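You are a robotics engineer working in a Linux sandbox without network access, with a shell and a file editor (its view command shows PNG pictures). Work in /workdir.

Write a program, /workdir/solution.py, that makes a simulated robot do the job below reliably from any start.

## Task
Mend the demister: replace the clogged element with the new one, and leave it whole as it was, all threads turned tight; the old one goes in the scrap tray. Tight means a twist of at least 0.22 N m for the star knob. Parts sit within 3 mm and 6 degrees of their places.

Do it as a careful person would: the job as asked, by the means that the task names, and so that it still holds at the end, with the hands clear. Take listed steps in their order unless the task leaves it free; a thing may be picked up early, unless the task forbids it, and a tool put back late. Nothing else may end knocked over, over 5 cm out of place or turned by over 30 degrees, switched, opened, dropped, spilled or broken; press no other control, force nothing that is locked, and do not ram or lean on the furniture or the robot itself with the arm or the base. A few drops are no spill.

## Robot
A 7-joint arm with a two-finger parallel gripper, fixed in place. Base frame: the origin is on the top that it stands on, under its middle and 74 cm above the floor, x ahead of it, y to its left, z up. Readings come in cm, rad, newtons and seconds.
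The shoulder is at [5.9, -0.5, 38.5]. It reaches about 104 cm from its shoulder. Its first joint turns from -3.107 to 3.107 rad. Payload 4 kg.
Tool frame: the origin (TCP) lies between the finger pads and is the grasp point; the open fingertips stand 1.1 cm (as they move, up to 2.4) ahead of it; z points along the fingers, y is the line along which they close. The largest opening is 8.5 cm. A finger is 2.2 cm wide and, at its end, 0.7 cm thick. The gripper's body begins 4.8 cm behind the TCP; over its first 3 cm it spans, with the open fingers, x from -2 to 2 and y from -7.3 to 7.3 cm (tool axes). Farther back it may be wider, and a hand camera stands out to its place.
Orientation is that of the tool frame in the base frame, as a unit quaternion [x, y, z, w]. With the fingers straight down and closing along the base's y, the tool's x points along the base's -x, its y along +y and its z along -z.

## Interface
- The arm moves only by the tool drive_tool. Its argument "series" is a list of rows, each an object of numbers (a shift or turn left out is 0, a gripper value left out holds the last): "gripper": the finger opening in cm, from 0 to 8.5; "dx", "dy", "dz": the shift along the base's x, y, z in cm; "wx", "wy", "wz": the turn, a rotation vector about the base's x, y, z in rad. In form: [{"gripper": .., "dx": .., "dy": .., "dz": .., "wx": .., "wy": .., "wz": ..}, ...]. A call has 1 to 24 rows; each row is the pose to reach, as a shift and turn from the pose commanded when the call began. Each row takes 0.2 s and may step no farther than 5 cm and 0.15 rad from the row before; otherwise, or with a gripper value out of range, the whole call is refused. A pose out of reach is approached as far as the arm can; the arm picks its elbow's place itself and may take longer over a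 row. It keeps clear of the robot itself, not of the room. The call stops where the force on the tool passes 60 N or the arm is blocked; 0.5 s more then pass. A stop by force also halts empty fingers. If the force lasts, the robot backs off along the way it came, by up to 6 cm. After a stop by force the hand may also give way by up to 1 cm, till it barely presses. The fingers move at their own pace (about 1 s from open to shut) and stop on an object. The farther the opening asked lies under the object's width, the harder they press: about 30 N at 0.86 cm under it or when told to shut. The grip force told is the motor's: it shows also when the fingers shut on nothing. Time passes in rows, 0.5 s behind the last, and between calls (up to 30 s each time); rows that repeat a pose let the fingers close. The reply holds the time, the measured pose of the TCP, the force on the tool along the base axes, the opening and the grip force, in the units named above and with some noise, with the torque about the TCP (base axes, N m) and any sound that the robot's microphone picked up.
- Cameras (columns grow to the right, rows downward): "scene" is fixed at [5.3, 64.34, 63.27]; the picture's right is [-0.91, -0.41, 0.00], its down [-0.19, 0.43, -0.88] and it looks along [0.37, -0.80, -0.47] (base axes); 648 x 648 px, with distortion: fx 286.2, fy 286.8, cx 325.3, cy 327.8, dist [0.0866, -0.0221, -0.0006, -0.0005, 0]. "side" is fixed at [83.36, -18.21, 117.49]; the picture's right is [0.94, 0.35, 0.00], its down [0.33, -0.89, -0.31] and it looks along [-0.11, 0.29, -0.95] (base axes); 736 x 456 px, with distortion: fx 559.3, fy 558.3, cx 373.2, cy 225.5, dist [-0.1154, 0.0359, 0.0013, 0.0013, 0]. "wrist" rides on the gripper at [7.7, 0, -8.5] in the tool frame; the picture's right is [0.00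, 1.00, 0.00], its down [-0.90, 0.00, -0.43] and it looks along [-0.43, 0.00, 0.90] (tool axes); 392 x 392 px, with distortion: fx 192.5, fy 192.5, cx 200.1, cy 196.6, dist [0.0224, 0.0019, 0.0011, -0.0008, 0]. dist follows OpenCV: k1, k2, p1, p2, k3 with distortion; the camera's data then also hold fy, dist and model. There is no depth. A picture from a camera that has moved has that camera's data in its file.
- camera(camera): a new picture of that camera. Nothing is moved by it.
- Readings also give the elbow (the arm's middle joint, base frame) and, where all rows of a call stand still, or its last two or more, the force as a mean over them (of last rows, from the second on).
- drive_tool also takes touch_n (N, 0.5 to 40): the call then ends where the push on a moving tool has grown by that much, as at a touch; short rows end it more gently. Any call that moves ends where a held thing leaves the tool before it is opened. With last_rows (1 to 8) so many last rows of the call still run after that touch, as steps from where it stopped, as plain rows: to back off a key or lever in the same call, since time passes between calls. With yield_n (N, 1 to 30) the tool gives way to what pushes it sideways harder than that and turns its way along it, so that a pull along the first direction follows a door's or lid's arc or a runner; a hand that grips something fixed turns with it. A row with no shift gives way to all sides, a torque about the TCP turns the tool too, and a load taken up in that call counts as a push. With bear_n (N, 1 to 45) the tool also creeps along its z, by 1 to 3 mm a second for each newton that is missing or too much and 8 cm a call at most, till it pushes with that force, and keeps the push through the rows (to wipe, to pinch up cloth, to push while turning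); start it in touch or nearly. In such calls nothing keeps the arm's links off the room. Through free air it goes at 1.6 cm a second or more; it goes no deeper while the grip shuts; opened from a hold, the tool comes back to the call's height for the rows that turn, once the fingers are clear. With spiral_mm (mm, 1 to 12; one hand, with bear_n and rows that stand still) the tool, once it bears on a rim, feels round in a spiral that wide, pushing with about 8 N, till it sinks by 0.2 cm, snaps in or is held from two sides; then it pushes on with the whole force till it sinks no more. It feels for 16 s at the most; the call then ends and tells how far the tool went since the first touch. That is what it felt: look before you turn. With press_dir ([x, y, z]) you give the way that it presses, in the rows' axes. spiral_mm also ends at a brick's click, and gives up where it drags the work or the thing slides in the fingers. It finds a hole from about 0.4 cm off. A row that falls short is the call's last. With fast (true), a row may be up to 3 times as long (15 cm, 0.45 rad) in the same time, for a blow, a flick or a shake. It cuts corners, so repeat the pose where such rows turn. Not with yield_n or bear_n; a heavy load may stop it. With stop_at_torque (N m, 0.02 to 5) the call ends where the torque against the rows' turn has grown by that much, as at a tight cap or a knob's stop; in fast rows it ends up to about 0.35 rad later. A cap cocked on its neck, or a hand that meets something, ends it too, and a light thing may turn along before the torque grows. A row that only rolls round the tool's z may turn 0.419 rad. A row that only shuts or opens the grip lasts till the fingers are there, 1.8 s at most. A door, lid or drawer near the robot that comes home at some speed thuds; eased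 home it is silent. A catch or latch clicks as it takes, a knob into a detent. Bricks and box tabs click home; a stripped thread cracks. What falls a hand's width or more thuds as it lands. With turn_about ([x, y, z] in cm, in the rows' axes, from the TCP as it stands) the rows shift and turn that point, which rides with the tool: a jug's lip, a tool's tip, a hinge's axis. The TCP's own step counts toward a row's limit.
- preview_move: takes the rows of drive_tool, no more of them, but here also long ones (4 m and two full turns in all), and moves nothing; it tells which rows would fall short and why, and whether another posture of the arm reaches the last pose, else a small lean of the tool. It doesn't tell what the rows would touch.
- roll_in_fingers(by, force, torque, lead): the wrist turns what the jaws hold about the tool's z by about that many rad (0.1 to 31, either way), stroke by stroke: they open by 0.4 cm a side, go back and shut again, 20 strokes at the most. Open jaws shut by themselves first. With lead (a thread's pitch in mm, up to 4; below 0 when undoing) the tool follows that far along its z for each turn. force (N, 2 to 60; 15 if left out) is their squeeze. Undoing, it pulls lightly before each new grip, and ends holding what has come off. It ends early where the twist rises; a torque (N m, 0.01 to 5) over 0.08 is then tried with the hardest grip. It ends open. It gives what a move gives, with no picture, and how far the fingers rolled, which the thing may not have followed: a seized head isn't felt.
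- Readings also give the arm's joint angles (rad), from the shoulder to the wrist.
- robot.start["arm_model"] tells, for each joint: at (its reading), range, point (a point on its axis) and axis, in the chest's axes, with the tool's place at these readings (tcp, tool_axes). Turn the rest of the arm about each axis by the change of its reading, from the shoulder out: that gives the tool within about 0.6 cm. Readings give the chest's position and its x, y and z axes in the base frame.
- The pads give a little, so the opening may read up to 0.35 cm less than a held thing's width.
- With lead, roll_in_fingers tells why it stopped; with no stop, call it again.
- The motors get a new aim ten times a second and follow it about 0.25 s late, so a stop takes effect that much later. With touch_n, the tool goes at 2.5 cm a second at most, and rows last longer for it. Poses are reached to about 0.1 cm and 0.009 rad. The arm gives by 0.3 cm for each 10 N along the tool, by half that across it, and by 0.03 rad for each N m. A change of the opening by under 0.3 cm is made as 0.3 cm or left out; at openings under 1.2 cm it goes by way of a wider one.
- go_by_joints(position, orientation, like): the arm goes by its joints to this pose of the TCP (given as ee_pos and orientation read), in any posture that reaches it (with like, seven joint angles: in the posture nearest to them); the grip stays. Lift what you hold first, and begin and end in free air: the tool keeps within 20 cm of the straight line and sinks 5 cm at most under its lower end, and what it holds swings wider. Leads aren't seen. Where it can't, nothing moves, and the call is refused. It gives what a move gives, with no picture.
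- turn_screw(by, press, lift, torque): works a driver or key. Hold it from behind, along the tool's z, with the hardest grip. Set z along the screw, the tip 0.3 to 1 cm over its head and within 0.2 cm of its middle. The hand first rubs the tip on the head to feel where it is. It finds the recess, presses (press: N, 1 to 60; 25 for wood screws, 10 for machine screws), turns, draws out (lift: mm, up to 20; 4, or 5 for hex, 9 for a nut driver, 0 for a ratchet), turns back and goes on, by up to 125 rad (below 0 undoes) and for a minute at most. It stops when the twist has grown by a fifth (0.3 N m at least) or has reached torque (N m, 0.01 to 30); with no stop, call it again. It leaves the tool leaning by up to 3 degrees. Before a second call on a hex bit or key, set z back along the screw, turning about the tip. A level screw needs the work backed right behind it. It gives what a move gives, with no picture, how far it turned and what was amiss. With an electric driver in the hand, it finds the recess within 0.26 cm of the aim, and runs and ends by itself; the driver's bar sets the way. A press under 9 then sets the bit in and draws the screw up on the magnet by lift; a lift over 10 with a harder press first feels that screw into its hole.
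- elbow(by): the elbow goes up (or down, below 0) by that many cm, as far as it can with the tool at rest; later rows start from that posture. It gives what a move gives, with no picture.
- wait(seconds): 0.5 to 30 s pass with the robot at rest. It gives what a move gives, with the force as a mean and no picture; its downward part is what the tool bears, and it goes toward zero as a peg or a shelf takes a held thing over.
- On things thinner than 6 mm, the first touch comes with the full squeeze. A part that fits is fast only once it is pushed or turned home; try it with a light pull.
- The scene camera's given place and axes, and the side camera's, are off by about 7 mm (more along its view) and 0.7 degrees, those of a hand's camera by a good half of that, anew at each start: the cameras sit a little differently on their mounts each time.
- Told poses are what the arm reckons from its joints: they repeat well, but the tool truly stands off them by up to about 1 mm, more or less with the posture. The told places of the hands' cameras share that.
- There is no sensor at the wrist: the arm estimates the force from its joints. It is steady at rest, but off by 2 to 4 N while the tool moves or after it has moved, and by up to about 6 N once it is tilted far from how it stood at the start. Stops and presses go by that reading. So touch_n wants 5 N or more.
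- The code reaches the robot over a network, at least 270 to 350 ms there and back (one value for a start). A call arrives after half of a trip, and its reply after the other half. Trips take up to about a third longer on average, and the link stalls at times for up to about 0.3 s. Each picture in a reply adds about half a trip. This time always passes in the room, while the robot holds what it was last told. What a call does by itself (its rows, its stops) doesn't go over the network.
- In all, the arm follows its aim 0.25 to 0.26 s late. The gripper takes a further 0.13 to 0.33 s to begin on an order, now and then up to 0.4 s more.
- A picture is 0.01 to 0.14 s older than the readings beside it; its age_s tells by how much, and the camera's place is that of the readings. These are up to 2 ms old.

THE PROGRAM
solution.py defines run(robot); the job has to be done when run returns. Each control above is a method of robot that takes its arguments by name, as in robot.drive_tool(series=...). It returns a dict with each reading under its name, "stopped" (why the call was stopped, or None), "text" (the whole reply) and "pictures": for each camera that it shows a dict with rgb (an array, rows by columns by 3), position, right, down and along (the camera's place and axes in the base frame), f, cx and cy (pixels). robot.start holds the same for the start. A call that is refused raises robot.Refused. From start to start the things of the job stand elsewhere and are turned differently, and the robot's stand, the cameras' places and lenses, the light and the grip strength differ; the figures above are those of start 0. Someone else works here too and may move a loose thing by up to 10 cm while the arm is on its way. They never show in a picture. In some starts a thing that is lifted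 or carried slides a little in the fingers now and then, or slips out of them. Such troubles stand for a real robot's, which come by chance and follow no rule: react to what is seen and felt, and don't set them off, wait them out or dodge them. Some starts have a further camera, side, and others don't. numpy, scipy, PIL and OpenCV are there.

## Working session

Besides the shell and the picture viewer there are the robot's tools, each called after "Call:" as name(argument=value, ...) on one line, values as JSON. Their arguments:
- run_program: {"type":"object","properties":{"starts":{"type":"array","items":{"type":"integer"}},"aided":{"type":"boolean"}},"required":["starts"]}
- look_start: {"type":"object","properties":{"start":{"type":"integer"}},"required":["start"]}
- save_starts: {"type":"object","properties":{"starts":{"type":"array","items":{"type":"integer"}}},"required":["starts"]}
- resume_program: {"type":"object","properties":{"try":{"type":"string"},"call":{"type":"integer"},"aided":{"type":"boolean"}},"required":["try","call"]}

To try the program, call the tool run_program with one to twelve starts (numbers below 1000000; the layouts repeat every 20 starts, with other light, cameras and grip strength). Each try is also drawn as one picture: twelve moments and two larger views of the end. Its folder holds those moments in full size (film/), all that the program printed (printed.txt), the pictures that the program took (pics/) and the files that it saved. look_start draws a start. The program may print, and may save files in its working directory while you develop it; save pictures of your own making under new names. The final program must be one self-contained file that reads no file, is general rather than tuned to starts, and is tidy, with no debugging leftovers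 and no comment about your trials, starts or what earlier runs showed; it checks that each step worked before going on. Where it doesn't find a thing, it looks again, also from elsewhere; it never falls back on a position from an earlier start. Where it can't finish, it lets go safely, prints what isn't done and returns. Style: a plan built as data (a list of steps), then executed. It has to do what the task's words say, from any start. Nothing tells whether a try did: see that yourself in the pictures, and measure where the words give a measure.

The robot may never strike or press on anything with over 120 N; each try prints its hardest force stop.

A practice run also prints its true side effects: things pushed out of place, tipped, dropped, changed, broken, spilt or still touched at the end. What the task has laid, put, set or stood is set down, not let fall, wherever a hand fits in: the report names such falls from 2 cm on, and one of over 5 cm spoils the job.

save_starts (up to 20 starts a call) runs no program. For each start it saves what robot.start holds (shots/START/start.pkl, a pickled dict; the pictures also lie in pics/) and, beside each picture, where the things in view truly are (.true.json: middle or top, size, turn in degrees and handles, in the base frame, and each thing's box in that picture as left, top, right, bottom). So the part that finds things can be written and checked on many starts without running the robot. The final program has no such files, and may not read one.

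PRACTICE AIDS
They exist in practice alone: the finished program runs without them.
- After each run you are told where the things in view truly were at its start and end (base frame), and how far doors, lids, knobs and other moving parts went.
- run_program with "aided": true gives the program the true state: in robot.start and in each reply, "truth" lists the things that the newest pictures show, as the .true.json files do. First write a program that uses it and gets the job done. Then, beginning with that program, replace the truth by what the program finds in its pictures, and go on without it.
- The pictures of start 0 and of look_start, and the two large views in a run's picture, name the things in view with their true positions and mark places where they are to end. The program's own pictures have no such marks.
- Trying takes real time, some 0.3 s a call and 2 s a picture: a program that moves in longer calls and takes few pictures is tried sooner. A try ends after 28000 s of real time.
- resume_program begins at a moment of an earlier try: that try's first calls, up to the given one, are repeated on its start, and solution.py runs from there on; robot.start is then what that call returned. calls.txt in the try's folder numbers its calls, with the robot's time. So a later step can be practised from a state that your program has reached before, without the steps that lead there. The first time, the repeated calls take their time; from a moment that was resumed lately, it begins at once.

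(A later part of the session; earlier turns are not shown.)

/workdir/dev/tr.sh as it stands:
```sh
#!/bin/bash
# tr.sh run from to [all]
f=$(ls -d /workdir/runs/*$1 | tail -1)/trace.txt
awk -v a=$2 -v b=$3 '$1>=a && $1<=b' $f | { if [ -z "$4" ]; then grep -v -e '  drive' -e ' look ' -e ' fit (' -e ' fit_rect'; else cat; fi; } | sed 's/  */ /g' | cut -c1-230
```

```bash
cd /workdir/dev; cat p6_job.py tail_dev.py
```

```text
# ---------------------------------------------------------------- the job

SURE, LIKELY, FAINT = 0.76, 0.55, 0.4      # scores of a fit
LOOKING_HEIGHT, SURVEY_HEIGHT = 22.0, 42.0


@dataclass
class Load:
    """A part in the fingers; middle and turn are given in the tool frame."""
    part: Part
    grip: Grip
    middle: np.ndarray
    turn: Rotation

    def pose(self, hand):
        axes = Rotation.from_matrix(hand_axes(hand))
        return np.r_[hand[:3] + axes.apply(self.middle), (axes * self.turn).as_rotvec()]

    def hand_for(self, xy, foot, yaw, lean):
        """The hand pose that brings the part's middle over xy and its lowest point to the height foot."""
        hand = np.array([0, 0, 0, yaw, lean], float)
        pose = self.pose(hand)
        hand[:3] = np.r_[xy - pose[:2], foot - foot_of(self.part, pose)]
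        return hand

    def points(self):
        return np.concatenate(hulls(self.part, np.r_[self.middle, self.turn.as_rotvec()]))


class Job:
    """The steps of the job, and the skills that they are made of."""

    def __init__(self, robot):
        self.robot, self.arm, self.world = robot, Arm(robot), World()
        self.mount, self.tint = np.zeros(6), None
        self.load = None
        self.scrapped = False

    # ------------------------------------------------------------ getting about and looking

    def look(self, camera="wrist"):
        picture = self.robot.camera(camera=camera)["pictures"][camera]
        if camera != "wrist":
            return View(picture)
        return View(picture, self.mount, self.tint, (self.arm.position, self.arm.turn.as_matrix(), self.arm.gap))

    def travel(self, goal):
        """Go to a hand pose, or to as near over it as is safe: low and slowly with a load, else high."""
        heights, points = self.world.heights(), hand_points(round(self.arm.gap, 1))
        if self.load:
            heights = np.maximum(heights, self.world.doubtful * np.float32(HOOD.height))
            hands = route(self.arm.hand, goal, np.r_[points, self.load.points()], heights, 3.0)
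        else:
            hands = route(self.arm.hand, goal, points, heights, 2.5)
        last = hands[-1].copy()
        last[2] = max(last[2], goal[2])
        if not self.load:
            hands[:, 2] = np.maximum(hands[:, 2], max(self.arm.hand[2], last[2], 15.0))
        self.arm.follow(np.r_[hands, [last]], 2.0 if self.load else 4.0)

    def look_from(self, hands):
        views = []
        for hand in hands:
            self.travel(hand)
            views.append(self.look())
        return views

    def look_round(self, xy):
        """Four wide views from high over a place."""
        heading = azimuth(xy)
        over = SHOULDER[:2] + np.clip(apart(xy, SHOULDER), 36, 58) * bearing(heading)
        first = np.copysign(1, self.arm.hand[3] - azimuth(self.arm.hand))
        return self.look_from(np.r_[over, SURVEY_HEIGHT, heading + first * twist, 0] for twist in (2.2, 0.75, -0.75, -2.2))

    def look_at(self, xy, height=LOOKING_HEIGHT):
        """Two close views of a place, from its left and its right."""
        far = float(ramp(apart(xy, SHOULDER), 60, 80))
        reach = np.clip(apart(xy, SHOULDER), 34, 64 + 12 * far)
        first = np.copysign(7 / reach, azimuth(self.arm.hand) - azimuth(xy))
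        return self.look_from(np.r_[SHOULDER[:2] + reach * bearing(heading), height, heading, -0.35 * far]
                              for heading in (azimuth(xy) + first, azimuth(xy) - first))

    def lookouts(self):
        """Places round the demister to search from."""
        places = self.world.axis + ring(30, 0, 8)[:, :2]
        return [xy for xy in places if on_map(self.world.open, xy) and apart(xy, SHOULDER) > 25]

    # ------------------------------------------------------------ finding the loose things

    def fits(self, part, views, near=None):
        """Poses of a part that the views suggest, on the bench or on the stud, the best first."""
        world = self.world
        evidence = Evidence(part, views, world.parts(without=part, margin=0.3))
        allowed = world.may_hold_parts()
        spots = list(evidence.spots(allowed, 6))
        if near is not None:
            spots += list(evidence.spots(allowed & (apart(CELLS, near) < 12), 3)) + [near]
        fits = evidence.search(np.unique(np.reshape(spots, (-1, 2)), axis=0), world.floors())
        if fits:
            freed, score = evidence.refine(fits[0][0], (0.3, 0.3, 0.3), (0.2, 0.2, 0.2), 20)
            if score > fits[0][1] + 0.06:
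                fits[0] = freed, score
        evidence = Evidence(part, views)
        pose, _ = evidence.along(resting(part, world.axis, part.seat), np.arange(0, STUD_TOP - part.seat + 0.3, 0.2))
        return best_first(fits + [evidence.refine(pose, (0.2, 0.2, 0.2), (0.02, 0.02, 0))])

    def leads(self, part):
        """Places where a part may be, found by looking ever farther afield."""
        if part in self.world.last_seen:
            yield self.world.last_seen[part]
        for xy in [None] + self.lookouts():
            views = self.look_round(self.world.axis) if xy is None else self.look_at(xy, 32.0)
            for view in views:
                self.world.absorb(view)
            yield from (pose[:2] for pose, score in self.fits(part, views) if score > FAINT)

    def locate(self, part):
        """The pose of a part; it is searched for unless it is known."""
        if part in self.world.poses:
            return self.world.poses[part]
        self.arm.set_gap(8.5)
        best, visited = (None, LIKELY, None), []
        for xy in self.leads(part):
            for _ in range(3):
                if any(apart(xy, other) < 3 for other in visited):
                    break
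                visited.append(xy)
                views = self.look_at(xy)
                pose, score = self.fits(part, views, xy)[0]
                if apart(pose, xy) < 10 and score > best[1]:
                    best = pose, score, views
                if best[1] > SURE or score < FAINT:
                    break
                xy = pose[:2]
            if best[1] > SURE:
                break
        pose, _, views = best
        if pose is None:
            raise Mishap(f"the {part.name} is nowhere to be seen")
        self.world.note(part, pose)
        for view in views:
            self.world.absorb(view)
        return pose

    def confirm(self, part, slack=0.6):
        """Check by a new picture that a part lies where it is thought to, and correct its pose."""
        known, view = self.world.poses[part], self.look()
        evidence = Evidence(part, [view])
        pose, score = best_first(evidence.refine(evidence.along(known, [0])[0], (spread, spread, 0))
                                 for spread in (0.2, 0.8))[0]
        if score < FAINT or apart(pose, known) > slack:
            self.world.forget(part)
            raise Mishap(f"the {part.name} is not where it was")
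        self.world.note(part, pose)
        self.world.absorb(view)
        return pose

    def locate_tray(self):
        places = [self.world.tray[:2]] if self.world.tray is not None else []
        for xy in places + self.lookouts():
            for _ in range(2):
                views = self.look_at(xy, 26.0)
                if not self.world.find_tray(views):
                    break
                if apart(self.world.tray, xy) < 6:
                    for view in views:
                        self.world.absorb(view)
                    return
                xy = self.world.tray[:2]
        raise Mishap("the scrap tray is nowhere to be seen")

    # ------------------------------------------------------------ taking and putting down

    def reach_for(self, part, grip):
        """Bring the open fingers round a part, making sure twice on the way that it is still there."""
        planned = self.world.poses[part]
        if abs(self.arm.gap - grip.opening) > 0.3:
            self.arm.set_gap(grip.opening)
        self.travel(grip.hand)
        hand = grip.hand + np.r_[(self.confirm(part) - planned)[:2], 0, 0, 0]
        self.arm.settle(np.r_[hand[:2], self.arm.hand[2], hand[3:]])
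        for _ in range(3):
            if not self.arm.feel_down(hand[2]) or self.arm.hand[2] < hand[2] + 0.3:
                break
            self.arm.rise(0.4)
        else:
            self.world.forget(part)
            raise Mishap(f"the hand met something on its way down to the {part.name}")
        self.arm.settle(hand)
        if apart(self.confirm(part), planned + np.r_[hand[:2] - grip.hand[:2], 0, 0, 0, 0]) > 0.12:
            self.arm.settle(grip.hand + np.r_[(self.world.poses[part] - planned)[:2], 0, 0, 0])

    def take(self, part, grip):
        self.reach_for(part, grip)
        pose, back = self.world.poses[part], self.arm.turn.inv()
        load = Load(part, grip, back.apply(pose[:3] - self.arm.position) * [1, 0, 1],
                    back * Rotation.from_rotvec(np.array(pose[3:])))
        self.world.forget(part)
        if part is KNOB and self.world.on_stud(part, pose):
            self.roll(-1, "come off", 1.0)
        else:
            self.arm.set_gap(0)
        if abs(self.arm.gap - grip.width) > 0.5:
            raise Mishap(f"the fingers did not close on the {part.name}")
        self.load = load

    def roll(self, way, sign_of_success, torque):
        """Turn the knob on its thread until the robot tells that it is through."""
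        for _ in range(6):
            stopped = self.arm.call("roll_in_fingers", by=31.0 * way, lead=THREAD_PITCH_MM * way, force=20, torque=torque)
            if sign_of_success in stopped:
                return
            if stopped:
                break
        raise Mishap(f"the knob did not turn as it should ({stopped or 'no end to the thread'})")

    def check_load(self):
        """See how far the held part has slid in the fingers; returns the height of its foot."""
        load = self.load
        evidence = Evidence(load.part, [self.look()])
        pose, _ = evidence.along(load.pose(self.arm.hand), np.arange(-3, 1, 0.1))
        pose, score = evidence.refine(pose, (0.04, 0.04, 0.15))
        if score < FAINT:
            raise Mishap(f"the {load.part.name} does not sit properly in the fingers")
        load.middle = self.arm.turn.inv().apply(pose[:3] - self.arm.position) * [1, 0, 1]
        return foot_of(load.part, pose)

    def best_hand(self, spots, costs, floor):
        """The best hand pose for bringing the load to one of these spots."""
        load, lean = self.load, self.load.grip.final_lean
        if not len(spots):
            raise Mishap(f"there is no room for the {load.part.name}")
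        hands = np.array([load.hand_for(xy, floor, azimuth(xy) + twist, lean) for xy in spots for twist in TWISTS])
        twists = hands[:, 3] - azimuth(hands)
        costs = np.repeat(costs, len(TWISTS)) + np.maximum(strain(hands), strain(hands + [0, 0, 7, 0, 0])) \
            + crowding(hands, load.grip.opening, self.world.heights()) \
            + 0.3 * abs(twists - self.arm.hand[3] + azimuth(self.arm.hand))
        if tilt_of(load.pose(hands[0])) > 0.5:
            costs += 3 * abs(np.cos(twists))       # a part that lies crosswise is easier to right
        if np.isinf(costs.min()):
            raise Mishap(f"the arm cannot put the {load.part.name} down where it belongs")
        return hands[costs.argmin()]

    def set_down(self, hand):
        """Lower the load from over a hand pose until it bears, and let it go."""
        load, contact = self.load, np.inf
        for _ in range(4):
            if not self.arm.feel_down(hand[2] - 1.0):
                raise Mishap(f"the {load.part.name} found nothing to stand on")
            if self.arm.hand[2] < hand[2] + 0.5 or abs(self.arm.hand[2] - contact) < 0.3:
                break
            contact = self.arm.hand[2]
            self.arm.rise(0.8)
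        if self.arm.hand[2] > hand[2] + 3.0:
            self.world.doubtful |= apart(CELLS, hand) < 4
            raise Mishap(f"something is in the way of the {load.part.name}")
        pose = load.pose(np.r_[self.arm.hand[:2], hand[2:]])
        self.release()
        if load.grip.upright:
            self.world.note(load.part, resting(load.part, pose, foot_of(load.part, pose)))
            self.confirm(load.part)

    def release(self):
        load, self.load = self.load, None
        self.world.forget(load.part, load.pose(self.arm.hand))
        self.arm.call("drive_tool", series=[{"dz": float(np.clip(0.03 * (self.arm.push - 5), 0, 0.5))}])
        self.arm.set_gap(load.grip.opening)
        self.arm.rise(8.0)

    def park(self):
        hand = self.best_hand(*parking_spots(self.world, self.arm.hand), 0.0)
        self.travel(hand)
        self.set_down(hand)

    def thread_on(self, depth):
        """Carry the load over the stud and lower it until it bears with its foot at about the height depth."""
        load, part, axis = self.load, self.load.part, self.world.axis
        yaw = self.best_hand([axis], [0.0], depth)[3]
        self.travel(load.hand_for(axis, STUD_TOP + 3.0, yaw, 0))
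        self.check_load()
        self.arm.settle(load.hand_for(axis, foot_of(part, load.pose(self.arm.hand)), yaw, 0))
        over_entry = load.hand_for(axis, part.entry + 0.8, yaw, 0)
        if not self.arm.feel_down(over_entry[2]):
            self.arm.settle(over_entry)
        for attempt in range(5):
            self.arm.feel_down(max(load.hand_for(axis, depth - 0.6, yaw, 0)[2], STUD_TOP - 5.0))
            foot = self.check_load()
            if foot < depth + 0.28:
                return
            if self.arm.push > 3 and attempt < 4:
                self.arm.call("drive_tool", series=[{}] * 2, bear_n=12, spiral_mm=3)
        raise Mishap(f"the {part.name} does not go home")

    def check_seat(self, part):
        views = self.look_at(self.world.axis, 23.0)
        seated = resting(part, self.world.axis, part.seat)
        evidence = Evidence(part, views)
        pose, score = evidence.refine(evidence.along(seated, np.arange(-0.4, 3, 0.1))[0], (0.05, 0.05, 0.1))
        if score < LIKELY or abs(pose[2] - seated[2]) > 0.28:
            self.world.forget(part, seated)
            raise Mishap(f"the {part.name} is not on its seat")
        self.world.note(part, seated)

    def free_hand(self):
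        """After a mishap: put down what is still held, and draw back with open fingers."""
        for _ in range(3):
            if self.load and abs(self.arm.gap - self.load.grip.width) > 0.8:
                self.world.forget(self.load.part, self.arm.hand)
                self.load = None
                self.arm.call("wait", seconds=3)
            try:
                if self.load:
                    self.park()
                self.arm.set_gap(np.clip(self.arm.gap, 7.0, 8.5))
                self.arm.rise(max(LOOKING_HEIGHT - self.arm.hand[2], 0.0))
                return
            except Mishap as mishap:
                print(f"  while freeing the hand: {mishap}")

    # ------------------------------------------------------------ the steps

    def hood_leads(self):
        """Views in which to look for the demister, from ever more places."""
        pictures = self.robot.start["pictures"]
        yield [View(picture) for camera, picture in pictures.items() if camera != "wrist"]
        for heading in azimuth(self.arm.hand), 0.0, 0.8, 1.5, -0.8, -1.5:
            views = self.look_round(SHOULDER[:2] + 45 * bearing(heading))
            yield views + [self.look(camera) for camera in pictures if camera != "wrist"]

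    def find_demister(self):
        world, self.tint = self.world, None
        for leads in self.hood_leads():
            sightings = best_first(sighting for view in leads for sighting in hood_sightings(view))
            for guess in [xy for xy, share in sightings[:3] if share > 0.35]:
                views = self.look_round(guess)
                seen = [xy for view in views for xy, share in hood_sightings(view) if share > 0.18 and apart(xy, guess) < 10]
                hood, hood_score = Evidence(HOOD, views).refine(
                    resting(HOOD, np.median(seen or [guess], 0), HOOD.seat), (1, 1, 0))
                knob, knob_score = Evidence(KNOB, views).refine(resting(KNOB, hood, KNOB.seat), (0.5, 0.5, 0))
                if hood_score + knob_score > 0.47:
                    world.axis, self.survey = knob[:2], [(view.picture, view.hand) for view in views]
                    around = np.concatenate([ring(radius, 0, 40) for radius in (12, 16, 20)]) + [*world.axis, 0]
                    self.tint = np.median(np.concatenate([lookup(view.tones, view.project(around)) for view in views]), 0)[:2]
                    return self.map_bench()
        raise Mishap("the demister is nowhere to be seen")

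    def map_bench(self):
        world = self.world
        views = [View(picture, self.mount, self.tint, hand) for picture, hand in self.survey]
        for part in (OLD, DISC, HOOD, KNOB):
            world.note(part, resting(part, world.axis, part.seat))
        world.find_plate(views)
        world.find_tray(views)
        for view in views:
            world.absorb(view)
        fits = [fit for fit in self.fits(NEW, views) if not world.on_stud(NEW, fit[0]) and fit[1] > FAINT]
        if fits:
            world.last_seen[NEW] = fits[0][0][:2]

    def measure_axis(self):
        """Place the stud, and the hand camera on its mount, by the hood's vents as seen from all round."""
        world = self.world
        first = np.copysign(1, self.arm.hand[3] - azimuth(self.arm.hand))
        views = self.look_from(np.r_[world.axis, z, azimuth(world.axis) + first * twist, 0]
                               for twist, z in ((2.2, 25), (1.1, 20), (0, 25), (-1.1, 20), (-2.2, 25), (-2.2, 20), (0, 20)))
        found = calibrate(views, world.axis)
        if found is None:
            raise Mishap("the hood's vents do not show clearly")
        self.mount, world.axis = found
        self.map_bench()

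    def set_aside(self, part):
        """Leave a part standing on the bench, where the hand can take it from straight above."""
        for _ in range(6):
            pose = self.locate(part)
            grip = plan_grip(self.world, part, pose)
            if grip.upright and apart(pose, self.world.axis) > 7 and not on_map(self.world.tray_cells(0), pose):
                return grip
            self.take(part, grip)
            self.park()
        raise Mishap(f"the {part.name} will not stand")

    def scrap(self, part):
        """Leave a part set down in the tray."""
        for _ in range(3):
            pose = self.locate(part)
            if self.scrapped and on_map(self.world.tray_cells(1.5), pose) and foot_of(part, pose) < 1.0:
                return
            self.scrapped = False
            self.locate_tray()
            self.take(part, plan_grip(self.world, part, pose, righting=False))
            for _ in range(3):
                tray = self.world.tray
                hand = self.best_hand(*tray_spots(self.world), TRAY_FLOOR)
                self.travel(hand + [0, 0, TRAY_RIM + 3, 0, 0])
                if not self.world.find_tray([self.look()], hulls(part, self.load.pose(self.arm.hand), 1.0)):
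                    self.world.tray = tray
                if apart(self.world.tray, tray) < 2.5:
                    self.world.tray = tray
                    break
            self.set_down(hand)
            self.scrapped = True
            self.locate_tray()
        raise Mishap(f"the {part.name} does not stay in the tray")

    def refit(self, part):
        pose = self.locate(part)
        self.take(part, plan_grip(self.world, part, pose) if self.world.on_stud(part, pose) else self.set_aside(part))
        self.thread_on(part.seat)
        self.release()
        self.check_seat(part)

    def screw_on(self, part):
        pose = self.locate(part)
        if self.world.on_stud(part, pose):
            self.reach_for(part, plan_grip(self.world, part, pose))
        else:
            self.take(part, self.set_aside(part))
            self.thread_on(STUD_TOP - 0.55)
        self.load = None
        self.world.forget(part, self.world.axis)
        self.roll(1, "rose to the torque", TIGHTENING_TORQUE)
        self.arm.set_gap(8.5)
        self.arm.rise(6.0)
        self.check_seat(part)

    def stand_clear(self):
        self.travel(np.r_[self.arm.hand[:2], 32.0, self.arm.hand[3:]])


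# ---------------------------------------------------------------- the plan

PLAN = [
    ("find the demister", Job.find_demister),
    ("measure where its stud stands", Job.measure_axis),
    ("find the new element", Job.locate, NEW),
    ("unscrew the star knob and set it aside", Job.set_aside, KNOB),
    ("lift off the hood", Job.set_aside, HOOD),
    ("lift off the baffle disc", Job.set_aside, DISC),
    ("put the clogged element in the scrap tray", Job.scrap, OLD),
    ("fit the new element", Job.refit, NEW),
    ("refit the baffle disc", Job.refit, DISC),
    ("refit the hood", Job.refit, HOOD),
    ("screw the star knob on tight", Job.screw_on, KNOB),
    ("take the hand clear", Job.stand_clear),
]
ATTEMPTS = 7


def run(robot):
    job = Job(robot)
    for index, (title, action, *parts) in enumerate(PLAN):
        for _ in range(ATTEMPTS):
            try:
                action(job, *parts)
                print(f"done: {title}")
                break
            except Mishap as mishap:
                print(f"{title}: {mishap}")
                job.free_hand()
        else:
            print("NOT DONE: " + "; ".join(step[0] for step in PLAN[index:]))
            return


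# ===== development tracing (not part of the final program) =====
import time as _time
np.set_printoptions(precision=2, suppress=True, linewidth=200)
_LOG = open('trace.txt', 'w')
_T = [0.0, 0]
def _log(*a): print('%6.1f' % _T[0], *a, file=_LOG, flush=True)
def _fmt(x):
    if isinstance(x, Part): return x.name
    if isinstance(x, Grip): return 'Grip(%s tw%.2f w%.1f fl%.2f %s)' % (x.hand, x.hand[3]-azimuth(x.hand), x.width, x.final_lean, x.upright)
    if isinstance(x, (float, np.floating)): return '%.2f' % x
    if isinstance(x, (World, Job, View, Evidence)): return ''
    if isinstance(x, np.ndarray) and x.shape == (6,): return '%s t%.0f' % (x[:3], np.degrees(tilt_of(x)))
    if isinstance(x, (list, tuple)): return '(' + ' '.join(_fmt(y) for y in x[:3]) + ')'
    if isinstance(x, np.ndarray) and x.size > 8: return '[..]'
    return str(x)
def _trace(f):
    def g(*a, **k):
        t = _time.process_time()
        try: r = f(*a, **k)
        except Mishap as m: _log('!!', f.__name__, *map(_fmt, a), '->', m); raise
        _log('  ', f.__name__, *map(_fmt, a), '->', _fmt(r), '[%.1fs]' % (_time.process_time() - t)); return r
    return g
for _n in 'fits locate confirm locate_tray take check_load best_hand set_down thread_on check_seat'.split(): setattr(Job, _n, _trace(getattr(Job, _n)))
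plan_grip = _trace(plan_grip); calibrate = _trace(calibrate); fit_rectangle = _trace(fit_rectangle)
_refine = Evidence.refine
def _r(self, *a, **k):
    r = _refine(self, *a, **k)
    import sys
    if sys._getframe(1).f_code.co_name in ('<genexpr>', 'check_load', 'check_seat', 'find_demister'): _log('     fit', _fmt(r))
    return r
Evidence.refine = _r
_call = Arm.call
def _c(self, control, **k):
    try: return _call(self, control, **k)
    finally:
        o = self.last; _T[0] = o['t']
        _log('        ', control[:5], len(k.get('series', [])), {a: b for a, b in k.items() if a != 'series'} or '', self.hand, 'q', np.array(o['joint angles'])[[2, 4, 5, 6]], 'F', o['wrist_force'], 'Tz', o['wrist_torque'][2], 'gap', self.gap, (o.get('stopped') or '')[:70], [l for l in o.get('text', '').split('\n') if 'heard' in l or 'spiral' in l or 'felt' in l] or '')
Arm.call = _c
_read = Arm.read
def _rd(self, reply): self.last = reply; _read(self, reply)
Arm.read = _rd
_look = Job.look
def _lk(self, camera='wrist'):
    import pickle
    v = _look(self, camera); _T[1] += 1; _log('         look', _T[1])
    pickle.dump({'pic': v.picture, 'hand': v.hand, 'mount': self.mount, 'tint': self.tint, 'world': {k: ({p.name: x for p, x in w.items()} if isinstance(w, dict) else w) for k, w in vars(self.world).items()}}, open('v%03d.pkl' % _T[1], 'wb'))
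    return v
Job.look = _lk
_print = print
def print(*a, **k):
    if 'file' in k: return _print(*a, **k)
    _log('##', *a)
    if not str(a[0]).startswith('done') or 'clear' in a[0]: _print('%.0f' % _T[0], *a)
ATTEMPTS = 4
```

```bash
cd /workdir/dev; ./tr.sh 009_start0 600 760 all | cut -c1-200; ls ../runs; df -h /workdir | tail -1
```

```text
 600.9 drive 1 [61.94 12.22 22.97 0.22 0. ] q [ 0.16 -0.13 1.1 0.09] F [-1.3, 0.5, 0.6] Tz -0.07 gap 8.49 
 605.2 drive 17 [58.05 35.12 13.31 1.49 -0. ] q [-0.12 0.12 1.03 0.83] F [-0.9, -0.2, -0.4] Tz 0.06 gap 8.49 
 605.2 look 51
 605.2 fit ([58.01 35.09 4.85] t0 0.98)
 605.2 fit ([58.01 35.1 4.85] t0 0.98)
 605.2 confirm hood -> [58.01 35.09 4.85] t0 [0.1s]
 607.3 drive 3 [58.05 35.12 13.34 1.49 -0. ] q [-0.12 0.12 1.03 0.83] F [-0.9, -0.1, -0.2] Tz 0.06 gap 8.49 
 608.8 drive 3 [58. 35.01 13.34 1.49 -0. ] q [-0.12 0.12 1.03 0.83] F [0.5, 0.1, -0.1] Tz 0.05 gap 8.49 
 610.3 drive 3 [57.94 35.09 13.32 1.49 -0. ] q [-0.12 0.12 1.03 0.83] F [0.8, -0.3, 0.0] Tz 0.08 gap 8.49 
 615.0 drive 19 {'touch_n': 6.0} [58. 35.15 6.66 1.49 0. ] q [-0.11 0.13 0.92 0.83] F [-1.4, -1.6, -1.1] Tz -0.01 gap 8.49 
 616.4 drive 3 [57.96 35.04 6.73 1.49 -0. ] q [-0.11 0.13 0.91 0.83] F [-2.0, -1.3, -0.3] Tz -0.01 gap 8.49 
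 617.9 drive 3 [58.03 35.06 6.69 1.49 0. ] q [-0.11 0.13 0.92 0.83] F [-1.7, -0.9, 0.2] Tz -0.02 gap 8.49 
 619.4 drive 3 [58.01 35.17 6.69 1.48 0. ] q [-0.11 0.12 0.93 0.82] F [-0.8, -0.1, 0.0] Tz -0.02 gap 8.49 
 619.4 look 52
 619.4 fit ([57.95 35.02 4.85] t0 0.91)
 619.4 fit ([57.95 35.02 4.85] t0 0.91)
 619.4 confirm hood -> [57.95 35.02 4.85] t0 [0.1s]
 622.4 drive 1 [58.04 35.12 6.71 1.48 0. ] q [-0.11 0.12 0.93 0.82] F [-0.9, -0.3, 0.5] Tz 0.02 gap 5.97 
 622.4 take hood Grip([58.01 35.07 6.7 1.49 0. ] tw0.90 w5.9 fl0.00 True) -> None [0.3s]
 622.4 best_hand ([60.02 19.03]) (0.00) 4.60 -> [60.14 19.12 11.32 0.64 0. ] [0.0s]
 627.0 drive 18 [60.1 19.16 25.29 0.65 0. ] q [ 0.08 -0.06 1.15 0.35] F [-0.3, -0.2, -0.5] Tz 0.05 gap 5.97 
 627.0 look 53
 627.0 fit ([59.93 19.07 23.4 ] t0 0.91)
 627.0 check_load -> 18.53 [0.1s]
 629.1 drive 3 [60.24 19.12 25.32 0.64 0. ] q [ 0.08 -0.06 1.15 0.34] F [0.6, 0.6, -1.1] Tz -0.03 gap 5.97 
 630.6 drive 3 [60.06 19.16 25.3 0.64 0. ] q [ 0.08 -0.06 1.15 0.34] F [0.3, 0.5, -1.6] Tz -0.01 gap 5.97 
 632.0 drive 3 [60.21 19.09 25.24 0.64 -0. ] q [ 0.08 -0.06 1.15 0.35] F [-0.8, 0.2, -0.9] Tz 0.01 gap 5.97 
 637.5 drive 23 {'touch_n': 6.0} [60.22 19.18 17.21 0.64 -0. ] q [ 0.07 -0.07 0.96 0.35] F [-0.2, -2.1, -1.2] Tz 0.05 gap 5.97 
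 639.8 drive 7 {'touch_n': 6.0} [60.2 19.11 15.06 0.64 -0. ] q [ 0.06 -0.07 0.92 0.35] F [0.1, -1.7, -1.0] Tz 0.12 gap 5.97 
 641.3 drive 3 [60.24 19.12 15.11 0.64 -0. ] q [ 0.06 -0.07 0.92 0.35] F [0.2, -1.6, -0.6] Tz 0.13 gap 5.97 
 642.7 drive 3 [60.13 19.15 15.07 0.64 -0. ] q [ 0.07 -0.06 0.92 0.34] F [0.1, -2.1, -2.7] Tz 0.11 gap 5.97 
 644.2 drive 3 [60.13 19.15 15.06 0.64 -0. ] q [ 0.07 -0.06 0.92 0.34] F [0.2, -2.1, -2.7] Tz 0.12 gap 5.97 
 646.0 drive 13 {'touch_n': 6.0} [60.2 19.17 14.44 0.64 -0. ] q [ 0.07 -0.06 0.9 0.34] F [-1.3, -2.7, 0.4] Tz 0.02 gap 5.97 stopped in row 4: the force on the tool changed by as much as was aske 
 646.0 look 54
 646.0 fit ([60.04 19.05 12.53] t0 0.89)
 646.0 check_load -> 7.66 [0.1s]
 648.1 drive 11 {'touch_n': 6.0} [60.18 19.16 14.42 0.64 -0. ] q [ 0.07 -0.06 0.9 0.34] F [-1.9, -2.8, 0.2] Tz 0.03 gap 5.97 stopped in row 3: the force on the tool changed by as much as was aske 
 648.1 look 55
 648.1 fit ([60.03 19.05 12.51] t0 0.89)
 648.1 check_load -> 7.64 [0.1s]
 650.1 drive 11 {'touch_n': 6.0} [60.18 19.16 14.42 0.64 -0. ] q [ 0.07 -0.06 0.9 0.34] F [-1.9, -2.3, 0.3] Tz 0.01 gap 5.97 stopped in row 3: the force on the tool changed by as much as was aske 
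 650.1 look 56
 650.1 fit ([60.02 19.05 12.52] t0 0.89)
 650.1 check_load -> 7.64 [0.1s]
 652.1 drive 11 {'touch_n': 6.0} [60.15 19.14 14.39 0.64 -0. ] q [ 0.07 -0.06 0.9 0.34] F [-2.0, -1.9, 0.4] Tz -0.01 gap 5.97 stopped in row 3: the force on the tool changed by as much as was aske 
 652.1 look 57
 652.1 fit ([59.97 19.04 12.47] t0 0.89)
 652.1 check_load -> 7.60 [0.1s]
 654.1 drive 11 {'touch_n': 6.0} [60.16 19.14 14.39 0.64 -0. ] q [ 0.07 -0.06 0.9 0.34] F [-1.5, -1.8, 0.4] Tz 0.0 gap 5.97 stopped in row 2: the force on the tool changed by as much as was aske 
 654.1 look 58
 654.1 fit ([59.98 19.04 12.48] t0 0.88)
 654.1 check_load -> 7.61 [0.1s]
 654.1 !! thread_on 4.60 -> the hood does not go home
 654.1 ## refit the hood: the hood does not go home
 654.1 best_hand [..] [..] 0.00 -> [58.02 35.2 6.78 1.49 0. ] [0.0s]
 660.0 drive 22 [58.06 35.18 9.74 1.48 0. ] q [-0.13 0.14 0.98 0.81] F [-1.6, -2.4, -1.1] Tz -0.07 gap 5.97 
 663.2 drive 12 {'touch_n': 6.0} [58.02 35.22 6.71 1.48 0. ] q [-0.13 0.14 0.93 0.81] F [-2.5, -1.0, 1.3] Tz -0.05 gap 5.97 stopped in row 12: the force on the tool changed by as much as was ask 
 664.3 drive 1 [58.03 35.23 6.71 1.48 0. ] q [-0.13 0.14 0.93 0.81] F [-2.2, -1.2, 0.8] Tz -0.03 gap 5.97 
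 666.0 drive 1 [58.03 35.23 6.7 1.48 0. ] q [-0.13 0.14 0.93 0.81] F [-1.9, -0.8, 0.6] Tz -0.03 gap 8.52 
 668.2 drive 7 [58.05 35.25 14.7 1.48 0.01] q [-0.14 0.14 1.07 0.81] F [-0.2, 0.1, -0.6] Tz 0.03 gap 8.52 
 668.2 look 59
 668.2 fit ([58.05 35.15 4.85] t0 1.00)
 668.2 fit ([58.06 35.15 4.85] t0 1.00)
 668.2 confirm hood -> [58.06 35.15 4.85] t0 [0.1s]
 668.2 set_down [58.02 35.2 6.78 1.49 0. ] -> None [0.2s]
 670.0 drive 1 [58.04 35.25 14.69 1.48 0.01] q [-0.14 0.14 1.07 0.81] F [0.0, 0.0, -0.8] Tz 0.02 gap 8.52 
 672.0 drive 6 [58.1 35.2 22.02 1.48 0. ] q [-0.15 0.14 1.22 0.81] F [-0.5, 0.1, 2.0] Tz -0.02 gap 8.52 
 672.0 locate hood -> [58.06 35.15 4.85] t0 [0.0s]
 672.0 locate hood -> [58.06 35.15 4.85] t0 [0.0s]
 672.0 plan_grip hood [58.06 35.15 4.85] t0 -> Grip([58.06 35.15 6.7 1.49 0. ] tw0.90 w5.9 fl0.00 True) [0.4s]
 674.3 drive 5 [58.03 35.18 13.2 1.49 0. ] q [-0.15 0.15 1.04 0.81] F [-1.5, 0.1, 0.4] Tz 0.02 gap 8.52 
 674.3 look 60
 674.3 fit ([58.05 35.16 4.85] t0 0.97)
 674.3 fit ([58.05 35.16 4.85] t0 0.97)
 674.3 confirm hood -> [58.05 35.16 4.85] t0 [0.2s]
 679.6 drive 19 {'touch_n': 6.0} [57.99 35.11 6.78 1.49 0. ] q [-0.14 0.16 0.93 0.81] F [-1.7, 0.5, -0.7] Tz 0.04 gap 8.52 
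 681.1 drive 3 [58.11 35.16 6.74 1.49 -0. ] q [-0.14 0.16 0.93 0.81] F [-2.1, 0.1, -0.5] Tz 0.09 gap 8.52 
 682.6 drive 3 [57.98 35.25 6.73 1.5 -0.01] q [-0.14 0.16 0.91 0.81] F [-1.1, -0.1, 0.1] Tz 0.04 gap 8.52 
 684.0 drive 3 [58. 35.15 6.7 1.49 0.01] q [-0.14 0.16 0.93 0.8 ] F [-0.5, 0.2, 0.0] Tz -0.01 gap 8.52 
 684.0 look 61
 684.0 fit ([57.99 35.11 4.85] t0 0.91)
 684.0 fit ([57.99 35.11 4.85] t0 0.91)
 684.0 confirm hood -> [57.99 35.11 4.85] t0 [0.1s]
 687.0 drive 1 [58.01 35.15 6.72 1.49 0.01] q [-0.14 0.16 0.93 0.8 ] F [-0.5, 0.4, 0.1] Tz 0.0 gap 5.97 
 687.0 take hood Grip([58.06 35.15 6.7 1.49 0. ] tw0.90 w5.9 fl0.00 True) -> None [0.3s]
 687.0 best_hand ([60.02 19.03]) (0.00) 4.60 -> [60.03 19.05 11.32 1.24 0. ] [0.0s]
 691.4 drive 18 [60.09 19.04 25.28 1.24 -0. ] q [-0.13 0.1 1.14 0.83] F [-0.1, -0.4, -0.4] Tz -0.03 gap 5.97 
 691.4 look 62
 691.4 fit ([60.02 18.98 23.38] t1 0.96)
 691.4 check_load -> 18.50 [0.1s]
 693.5 drive 3 [60.09 19.06 25.28 1.24 -0. ] q [-0.13 0.1 1.14 0.83] F [-0.2, -0.5, -0.4] Tz -0.01 gap 5.97 
 695.0 drive 3 [60.04 19.16 25.24 1.24 -0. ] q [-0.13 0.1 1.14 0.83] F [0.6, -0.7, -0.1] Tz 0.01 gap 5.97 
 696.5 drive 3 [60.05 19.16 25.25 1.24 -0. ] q [-0.13 0.1 1.14 0.83] F [0.6, -0.6, -0.2] Tz 0.02 gap 5.97 
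 701.9 drive 23 {'touch_n': 6.0} [60.02 19.11 17.23 1.24 -0. ] q [-0.1 0.09 0.96 0.83] F [-1.6, -1.1, -1.3] Tz 0.04 gap 5.97 
 704.2 drive 7 {'touch_n': 6.0} [60.01 19.11 15.08 1.24 -0. ] q [-0.1 0.1 0.91 0.83] F [-0.5, -0.2, -2.3] Tz -0.03 gap 5.97 
 705.7 drive 3 [60.06 19.11 15.12 1.24 0. ] q [-0.1 0.1 0.93 0.83] F [-0.4, 0.1, -1.6] Tz -0.09 gap 5.97 
 708.5 drive 13 {'touch_n': 6.0} [60.06 19.05 12.57 1.24 0. ] q [-0.1 0.1 0.88 0.83] F [0.0, -1.6, -0.6] Tz 0.09 gap 5.97 stopped in row 10: the force on the tool changed by as much as was ask 
 708.5 look 63
 708.5 fit ([60.02 18.95 10.64] t0 0.88)
 708.5 check_load -> 5.78 [0.1s]
 711.4 drive 6 {'touch_n': 6.0} [60.08 19.04 11.38 1.24 0.01] q [-0.1 0.1 0.85 0.83] F [-2.2, 0.0, -0.1] Tz -0.02 gap 5.97 stopped in row 6: the force on the tool changed by as much as was aske 
 711.4 look 64
 711.4 fit ([60.01 18.92 9.43] t0 0.90)
 711.4 check_load -> 4.58 [0.1s]
 711.4 thread_on 4.60 -> None [0.3s]
 713.1 drive 1 [60.08 19.04 11.38 1.24 0.01] q [-0.1 0.1 0.85 0.83] F [-1.6, 0.0, -0.2] Tz -0.02 gap 5.97 
 714.5 drive 1 [60.08 19.04 11.37 1.24 0.01] q [-0.1 0.1 0.85 0.83] F [-1.6, 0.0, -0.3] Tz -0.03 gap 8.52 
 716.8 drive 7 [60.05 19.09 19.33 1.24 0. ] q [-0.11 0.1 1.01 0.83] F [-0.7, 0.3, 0.2] Tz 0.03 gap 8.52 
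 719.7 drive 10 [57.37 25.49 23.04 0.46 -0. ] q [ 0.07 -0.06 1.08 0.04] F [-0.2, 0.2, -0.2] Tz -0.04 gap 8.52 
 719.7 look 65
 722.3 drive 6 [61.89 12.27 22.98 0.21 0. ] q [ 0.13 -0.1 1.09 0.07] F [-1.3, 0.7, -1.5] Tz -0.03 gap 8.52 
 722.3 look 66
 722.3 fit ([60.07 19.05 9.47] t0 0.92)
 722.3 check_seat hood -> None [0.2s]
 722.3 ## done: refit the hood
 722.3 locate star knob -> [60.03 3.13 1.3 ] t0 [0.0s]
 722.3 locate star knob -> [60.03 3.13 1.3 ] t0 [0.0s]
 722.3 plan_grip star knob [60.03 3.13 1.3 ] t0 -> Grip([60.03 3.13 2.55 0.06 0. ] tw0.00 w4.2 fl0.00 True) [0.2s]
 724.7 drive 1 [61.88 12.29 22.96 0.21 0. ] q [ 0.13 -0.1 1.09 0.07] F [-1.2, 0.8, -1.5] Tz -0.02 gap 6.84 
 727.4 drive 9 [60.02 3.14 6.73 0.06 -0. ] q [ 0.14 -0.18 0.67 0.15] F [0.1, 0.5, -0.6] Tz 0.04 gap 6.84 
 727.4 look 67
 727.4 fit ([60.02 3.07 1.3 ] t0 0.80)
 727.4 fit ([60.02 3.06 1.3 ] t0 0.80)
 727.4 confirm star knob -> [60.02 3.06 1.3 ] t0 [0.1s]
 729.4 drive 3 [60.07 3.06 6.76 0.06 0.01] q [ 0.14 -0.18 0.69 0.14] F [-0.7, 0.1, -0.6] Tz 0.0 gap 6.84 
 730.9 drive 3 [60.04 3.06 6.74 0.06 -0. ] q [ 0.14 -0.18 0.67 0.15] F [-1.0, -0.5, 0.0] Tz 0.01 gap 6.84 
 734.2 drive 12 {'touch_n': 6.0} [59.98 3.03 2.53 0.06 -0. ] q [ 0.12 -0.19 0.6 0.15] F [-0.3, 0.2, -0.8] Tz 0.0 gap 6.84 
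 735.7 drive 3 [60.02 3.13 2.57 0.06 0. ] q [ 0.13 -0.19 0.6 0.15] F [0.2, -0.1, -1.0] Tz 0.01 gap 6.84 
 737.2 drive 3 [60.05 3.04 2.57 0.06 0. ] q [ 0.13 -0.19 0.61 0.15] F [0.1, 0.4, -1.2] Tz -0.05 gap 6.84 
 738.7 drive 3 [59.97 3.06 2.49 0.05 0. ] q [ 0.12 -0.19 0.61 0.15] F [0.2, 0.5, -0.8] Tz -0.09 gap 6.84 
 738.7 look 68
 738.7 fit ([60.02 3.08 1.3 ] t0 0.73)
 738.7 fit ([60.02 3.08 1.3 ] t0 0.73)
 738.7 confirm star knob -> [60.02 3.08 1.3 ] t0 [0.1s]
 741.7 drive 1 [59.98 3.05 2.51 0.05 0. ] q [ 0.12 -0.19 0.61 0.15] F [0.4, 0.4, -0.7] Tz -0.07 gap 4.11 
 741.7 take star knob Grip([60.03 3.13 2.55 0.06 0. ] tw0.00 w4.2 fl0.00 True) -> None [0.3s]
 741.7 best_hand ([60.02 19.03]) (0.00) 15.05 -> [59.97 19.01 17.55 0.34 0. ] [0.0s]
 747.2 drive 23 [60.01 19.01 21.11 0.34 -0.01] q [ 0.11 -0.09 1.04 0.07] F [-2.2, 0.6, -1.2] Tz 0.05 gap 4.11 
 747.2 look 69
 747.2 fit ([60.03 19.04 19.92] t1 0.89)
 747.2 check_load -> 18.61 [0.1s]
 750.2 drive 7 {'touch_n': 6.0} [59.98 19. 18.92 0.34 -0. ] q [ 0.1 -0.09 0.99 0.07] F [-1.1, -1.3, -0.3] Tz -0.05 gap 4.11 
 752.5 drive 6 {'touch_n': 6.0} [60.01 19.03 17.55 0.34 -0.01] q [ 0.1 -0.09 0.96 0.07] F [0.4, -1.0, -0.1] Tz 0.0 gap 4.11 stopped in row 6: the force on the tool changed by as much as was aske 
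 752.5 look 70
 752.5 fit ([60.03 19.08 16.33] t1 0.86)
 752.5 check_load -> 15.02 [0.1s]
 752.5 thread_on 15.05 -> None [0.2s]
002_start0
003_start0
004_start0
005_start0
006_start10
006_start13
006_start23
006_start27
006_start3
006_start7
007_start1
007_start10
007_start11
007_start12
007_start14
007_start15
007_start17
007_start19
007_start2
007_start4
007_start8
007_start9
009_start0
/dev/vda        252G  2.2G   79G   3% /
```

```bash
cd /workdir/dev; ./tr.sh 009_start0 752 1000 all | cut -c1-260; tail -12 ../runs/009_start0/calls.txt | cut -c1-400; ls ../runs/009_start0 | grep -v pkl
```

```text
 752.5 drive 6 {'touch_n': 6.0} [60.01 19.03 17.55 0.34 -0.01] q [ 0.1 -0.09 0.96 0.07] F [0.4, -1.0, -0.1] Tz 0.0 gap 4.11 stopped in row 6: the force on the tool changed by as much as was aske 
 752.5 look 70
 752.5 fit ([60.03 19.08 16.33] t1 0.86)
 752.5 check_load -> 15.02 [0.1s]
 752.5 thread_on 15.05 -> None [0.2s]
 819.1 roll_ 0 {'by': 31.0, 'lead': 1.25, 'force': 20, 'torque': 0.4} [60.03 19.05 17.43 -2.99 -0.01] q [ 0.75 -0.65 1.11 -2.88] F [-0.3, -0.6, 0.1] Tz 0.0 gap 6.09 
 882.4 roll_ 0 {'by': 31.0, 'lead': 1.25, 'force': 20, 'torque': 0.4} [60.04 19.02 17.23 -3. -0.01] q [ 0.74 -0.65 1.1 -2.88] F [-1.1, -1.6, -0.8] Tz 0.01 gap 6.09 
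 941.0 roll_ 0 {'by': 31.0, 'lead': 1.25, 'force': 20, 'torque': 0.4} [60.04 19.05 17.15 -1.98 -0.01] q [ 0.49 -0.44 1.04 -2. ] F [-0.5, 1.1, 0.2] Tz -0.03 gap 6.12 the twist at the wrist rose to the torque asked for 
 942.9 drive 1 [60.04 19.05 17.15 -1.98 -0.01] q [ 0.49 -0.44 1.04 -2. ] F [-0.5, 1.1, 0.3] Tz -0.04 gap 8.52 
 944.9 drive 6 [60.07 19.01 23.18 -1.98 -0.01] q [ 0.52 -0.4 1.16 -2.04] F [-0.9, 0.7, -1.2] Tz -0.02 gap 8.52 
 950.4 drive 23 [61.93 12.3 23. 0.22 -0. ] q [-0.03 0.03 1.08 -0.01] F [-1.0, -1.4, 0.4] Tz -0.1 gap 8.52 
 950.4 look 71
 953.0 drive 6 [57.27 25.47 22.98 0.45 -0. ] q [-0.09 0.07 1.09 -0.05] F [-1.1, 0.3, -1.3] Tz 0.05 gap 8.52 
 953.0 look 72
 953.0 fit ([60.03 19.01 15.53] t0 0.79)
 953.0 check_seat star knob -> None [0.2s]
 953.0 ## done: screw the star knob on tight
 955.5 drive 5 [57.31 25.45 32.07 0.45 -0. ] q [-0.09 0.06 1.32 -0.04] F [-1.0, -0.8, -2.1] Tz 0.11 gap 8.52 
 955.5 ## done: take the hand clear
281 752.5 s drive_tool
282 752.8 s camera
283 819.1 s roll_in_fingers
284 882.4 s roll_in_fingers
285 941.0 s roll_in_fingers
286 942.9 s drive_tool
287 944.9 s drive_tool
288 950.4 s drive_tool
289 950.8 s camera
290 953.0 s drive_tool
291 953.4 s camera
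292 955.5 s drive_tool
calls.txt
film
film.png
pics
printed.txt
solution.py
trace.txt
```

```bash
cd /workdir/dev; ./tr.sh 009_start0 0 600 | cut -c1-200
```

```text
 17.6 fits new element ( ) -> (([86.7 11.86 3.26] t0 0.79) ([64.21 21.09 2.88] t90 0.59) ([64.25 21.08 2.91] t90 0.59)) [1.7s]
 17.6 ## done: find the demister
 48.1 calibrate ( ) [60.22 19.02] -> ([-0.23 0.05 0.91] t1 [60.02 19.03]) [0.3s]
 48.1 fits new element ( ) -> (([86.11 11.97 2.93] t0 1.02) ([64.21 21.02 2.62] t90 0.72) ([64.23 21.02 2.6 ] t90 0.71)) [1.8s]
 48.1 ## done: measure where its stud stands
 57.6 fits new element ( ) [86.11 11.97] -> (([86.05 11.95 3.12] t0 1.02) ([86.05 11.96 3.12] t0 1.02) ([63.7 52.16 2.33] t90 0.55)) [0.9s]
 57.6 ## done: find the new element
 57.6 locate star knob -> [60.02 19.03 15.6 ] t0 [0.0s]
 57.6 plan_grip star knob [60.02 19.03 15.6 ] t0 -> Grip([60.02 19.03 16.85 0.34 0. ] tw0.00 w4.2 fl0.00 True) [0.0s]
 63.8 confirm star knob -> [60.05 19.04 15.6 ] t0 [0.1s]
 75.0 confirm star knob -> [60.02 19.07 15.6 ] t0 [0.1s]
 140.8 roll_ 0 {'by': -31.0, 'lead': -1.25, 'force': 20, 'torque': 1.0} [60.05 19.05 17.05 3.66 0. ] q [-0.86 0.79 1.15 2.8 ] F [-0.3, -1.4, 0.3] Tz 0.01 gap 6.12 
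 213.4 roll_ 0 {'by': -31.0, 'lead': -1.25, 'force': 20, 'torque': 1.0} [60.06 19.07 17.35 3.67 0. ] q [-0.82 0.76 1.14 2.82] F [-0.5, -0.4, -0.5] Tz -0.03 gap 6.12 
 283.3 roll_ 0 {'by': -31.0, 'lead': -1.25, 'force': 20, 'torque': 1.0} [59.99 18.98 18.18 3.67 -0. ] q [-0.82 0.74 1.15 2.84] F [-0.3, 0.0, -1.7] Tz -0.02 gap 4.17 it has come off its thread and is s
 283.3 take star knob Grip([60.02 19.03 16.85 0.34 0. ] tw0.00 w4.2 fl0.00 True) -> None [0.3s]
 283.3 best_hand [..] [ 3.35 3.37 4.46 19.52 19.62] 0.00 -> [59.99 2.99 2.55 0.66 0. ] [0.0s]
 300.4 confirm star knob -> [60.03 3.13 1.3 ] t0 [0.1s]
 300.4 set_down [59.99 2.99 2.55 0.66 0. ] -> None [0.1s]
 300.4 locate star knob -> [60.03 3.13 1.3 ] t0 [0.0s]
 300.4 plan_grip star knob [60.03 3.13 1.3 ] t0 -> Grip([60.03 3.13 2.55 0.06 0. ] tw0.00 w4.2 fl0.00 True) [0.2s]
 300.4 ## done: unscrew the star knob and set it aside
 300.4 locate hood -> [60.02 19.03 9.45] t0 [0.0s]
 300.4 plan_grip hood [60.02 19.03 9.45] t0 -> Grip([60.02 19.03 11.3 0.34 0. ] tw0.00 w5.9 fl0.00 True) [0.0s]
 305.9 confirm hood -> [60.03 19.03 9.45] t0 [0.1s]
 315.7 confirm hood -> [60.04 19.07 9.45] t0 [0.1s]
 318.5 take hood Grip([60.02 19.03 11.3 0.34 0. ] tw0.00 w5.9 fl0.00 True) -> None [0.3s]
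 318.5 best_hand [..] [..] 0.00 -> [58. 34.99 6.73 1.49 0. ] [0.0s]
 320.8 ## lift off the hood: it slipped out of the fingers
 324.6 wait 0 {'seconds': 3} [60.02 18.99 20.91 0.34 0. ] q [-0.1 0.07 1.04 -0.04] F [-0.3, 0.2, -0.3] Tz -0.06 gap 0.0 
 333.9 fits hood ( ) [60.03 18.99] -> (([60.08 19.08 9.46] t1 0.94) ([59.59 19.04 3.8 ] t90 0.27) ([60.1 19.38 5.32] t0 0.25)) [1.3s]
 333.9 locate hood -> [60.08 19.08 9.46] t1 [1.4s]
 333.9 plan_grip hood [60.08 19.08 9.46] t1 -> Grip([60.06 19.09 11.31 0.34 0. ] tw0.00 w5.9 fl0.00 True) [0.0s]
 337.8 confirm hood -> [60.12 19.11 9.46] t1 [0.1s]
 352.7 confirm hood -> [59.96 19.08 9.46] t1 [0.1s]
 360.3 take hood Grip([60.06 19.09 11.31 0.34 0. ] tw0.00 w5.9 fl0.00 True) -> None [0.3s]
 360.3 best_hand [..] [..] 0.00 -> [58. 34.98 6.74 1.49 0. ] [0.0s]
 375.7 confirm hood -> [58.01 35.07 4.85] t0 [0.1s]
 375.7 set_down [58. 34.98 6.74 1.49 0. ] -> None [0.1s]
 375.7 locate hood -> [58.01 35.07 4.85] t0 [0.0s]
 375.7 plan_grip hood [58.01 35.07 4.85] t0 -> Grip([58.01 35.07 6.7 1.49 0. ] tw0.90 w5.9 fl0.00 True) [0.4s]
 375.7 ## done: lift off the hood
 375.7 locate baffle disc -> [60.02 19.03 11.4 ] t0 [0.0s]
 375.7 plan_grip baffle disc [60.02 19.03 11.4 ] t0 -> Grip([60.02 19.03 13.45 0.34 0. ] tw0.00 w2.1 fl0.00 True) [0.0s]
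 382.1 confirm baffle disc -> [59.98 18.98 11.4 ] t0 [0.1s]
 392.0 confirm baffle disc -> [60.05 18.99 11.4 ] t0 [0.1s]
 394.6 take baffle disc Grip([60.02 19.03 13.45 0.34 0. ] tw0.00 w2.1 fl0.00 True) -> None [0.2s]
 394.6 best_hand [..] [..] 0.00 -> [45.92 5.99 2.8 0.15 0. ] [0.0s]
 407.9 confirm baffle disc -> [45.93 5.97 0.8 ] t0 [0.1s]
 407.9 set_down [45.92 5.99 2.8 0.15 0. ] -> None [0.1s]
 407.9 locate baffle disc -> [45.93 5.97 0.8 ] t0 [0.0s]
 407.9 plan_grip baffle disc [45.93 5.97 0.8 ] t0 -> Grip([45.93 5.97 2.85 0.15 0. ] tw0.00 w2.1 fl0.00 True) [0.2s]
 407.9 ## done: lift off the baffle disc
 407.9 locate clogged element -> [60.02 19.03 7.6 ] t0 [0.0s]
 414.2 locate_tray -> None [0.1s]
 414.2 plan_grip clogged element [60.02 19.03 7.6 ] t0 -> Grip([60.02 19.03 11.05 0.64 0. ] tw0.30 w4.6 fl0.00 True) [0.0s]
 420.1 confirm clogged element -> [60.03 19.02 7.6 ] t0 [0.1s]
 432.1 confirm clogged element -> [60.02 19.04 7.6 ] t0 [0.1s]
 435.1 take clogged element Grip([60.02 19.03 11.05 0.64 0. ] tw0.30 w4.6 fl0.00 True) -> None [0.2s]
 435.1 best_hand [..] [..] 0.40 -> [28.99 20.98 6.92 1.04 0. ] [0.1s]
 454.4 confirm clogged element -> [29.04 20.97 3.4 ] t0 [0.1s]
 454.4 set_down [28.99 20.98 6.92 1.04 0. ] -> None [0.1s]
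 460.5 locate_tray -> None [0.1s]
 460.5 locate clogged element -> [29.04 20.97 3.4 ] t0 [0.0s]
 460.5 ## done: put the clogged element in the scrap tray
 460.5 locate new element -> [86.05 11.95 3.12] t0 [0.0s]
 460.5 locate new element -> [86.05 11.95 3.12] t0 [0.0s]
 460.5 plan_grip new element [86.05 11.95 3.12] t0 -> Grip([86.1 11.96 4.04 0.15 -0.52] tw0.00 w4.6 fl-0.52 False) [0.2s]
 467.0 confirm new element -> [86.01 12.01 3.12] t0 [0.1s]
 479.6 confirm new element -> [86.02 12.03 3.12] t0 [0.1s]
 482.6 take new element Grip([86.1 11.96 4.04 0.15 -0.52] tw0.00 w4.6 fl-0.52 False) -> None [0.2s]
 482.6 best_hand [..] [..] 0.00 -> [69.04 -6.03 3.98 -0.69 -0.52] [0.0s]
 496.7 set_down [69.04 -6.03 3.98 -0.69 -0.52] -> None [0.0s]
 504.8 fits new element ( ) [68.97 -5.99] -> (([69.84 -6.69 3.07] t0 1.07) ([69.84 -6.69 3.06] t0 1.07) ([65. 16.86 2.83] t90 0.46)) [0.9s]
 504.8 locate new element -> [69.84 -6.69 3.07] t0 [0.9s]
 504.8 plan_grip new element [69.84 -6.69 3.07] t0 -> Grip([69.84 -6.69 6.52 -0.1 0. ] tw0.00 w4.6 fl0.00 True) [0.4s]
 510.6 confirm new element -> [69.85 -6.62 3.07] t0 [0.1s]
 521.8 confirm new element -> [69.86 -6.62 3.07] t0 [0.1s]
 524.8 take new element Grip([69.84 -6.69 6.52 -0.1 0. ] tw0.00 w4.6 fl0.00 True) -> None [0.2s]
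 524.8 best_hand ([60.02 19.03]) (0.00) 4.60 -> [60. 19.02 11.1 0.34 0. ] [0.0s]
 530.2 check_load -> 18.48 [0.1s]
 542.0 check_load -> 4.57 [0.1s]
 542.0 thread_on 4.60 -> None [0.2s]
 551.8 check_seat new element -> None [0.1s]
 551.8 ## done: fit the new element
 551.8 locate baffle disc -> [45.93 5.97 0.8 ] t0 [0.0s]
 551.8 locate baffle disc -> [45.93 5.97 0.8 ] t0 [0.0s]
 551.8 plan_grip baffle disc [45.93 5.97 0.8 ] t0 -> Grip([45.93 5.97 2.85 0.15 0. ] tw0.00 w2.1 fl0.00 True) [0.2s]
 557.4 confirm baffle disc -> [45.91 6.03 0.8 ] t0 [0.1s]
 566.8 confirm baffle disc -> [45.91 6.03 0.8 ] t0 [0.1s]
 569.4 take baffle disc Grip([45.93 5.97 2.85 0.15 0. ] tw0.00 w2.1 fl0.00 True) -> None [0.3s]
 569.4 best_hand ([60.02 19.03]) (0.00) 10.60 -> [60.02 19.03 13.47 0.34 0. ] [0.0s]
 574.3 check_load -> 18.54 [0.1s]
 587.9 check_load -> 10.59 [0.1s]
 587.9 thread_on 10.60 -> None [0.2s]
 597.9 check_seat baffle disc -> None [0.1s]
 597.9 ## done: refit the baffle disc
 597.9 locate hood -> [58.01 35.07 4.85] t0 [0.0s]
 597.9 locate hood -> [58.01 35.07 4.85] t0 [0.0s]
 597.9 plan_grip hood [58.01 35.07 4.85] t0 -> Grip([58.01 35.07 6.7 1.49 0. ] tw0.90 w5.9 fl0.00 True) [0.4s]
```

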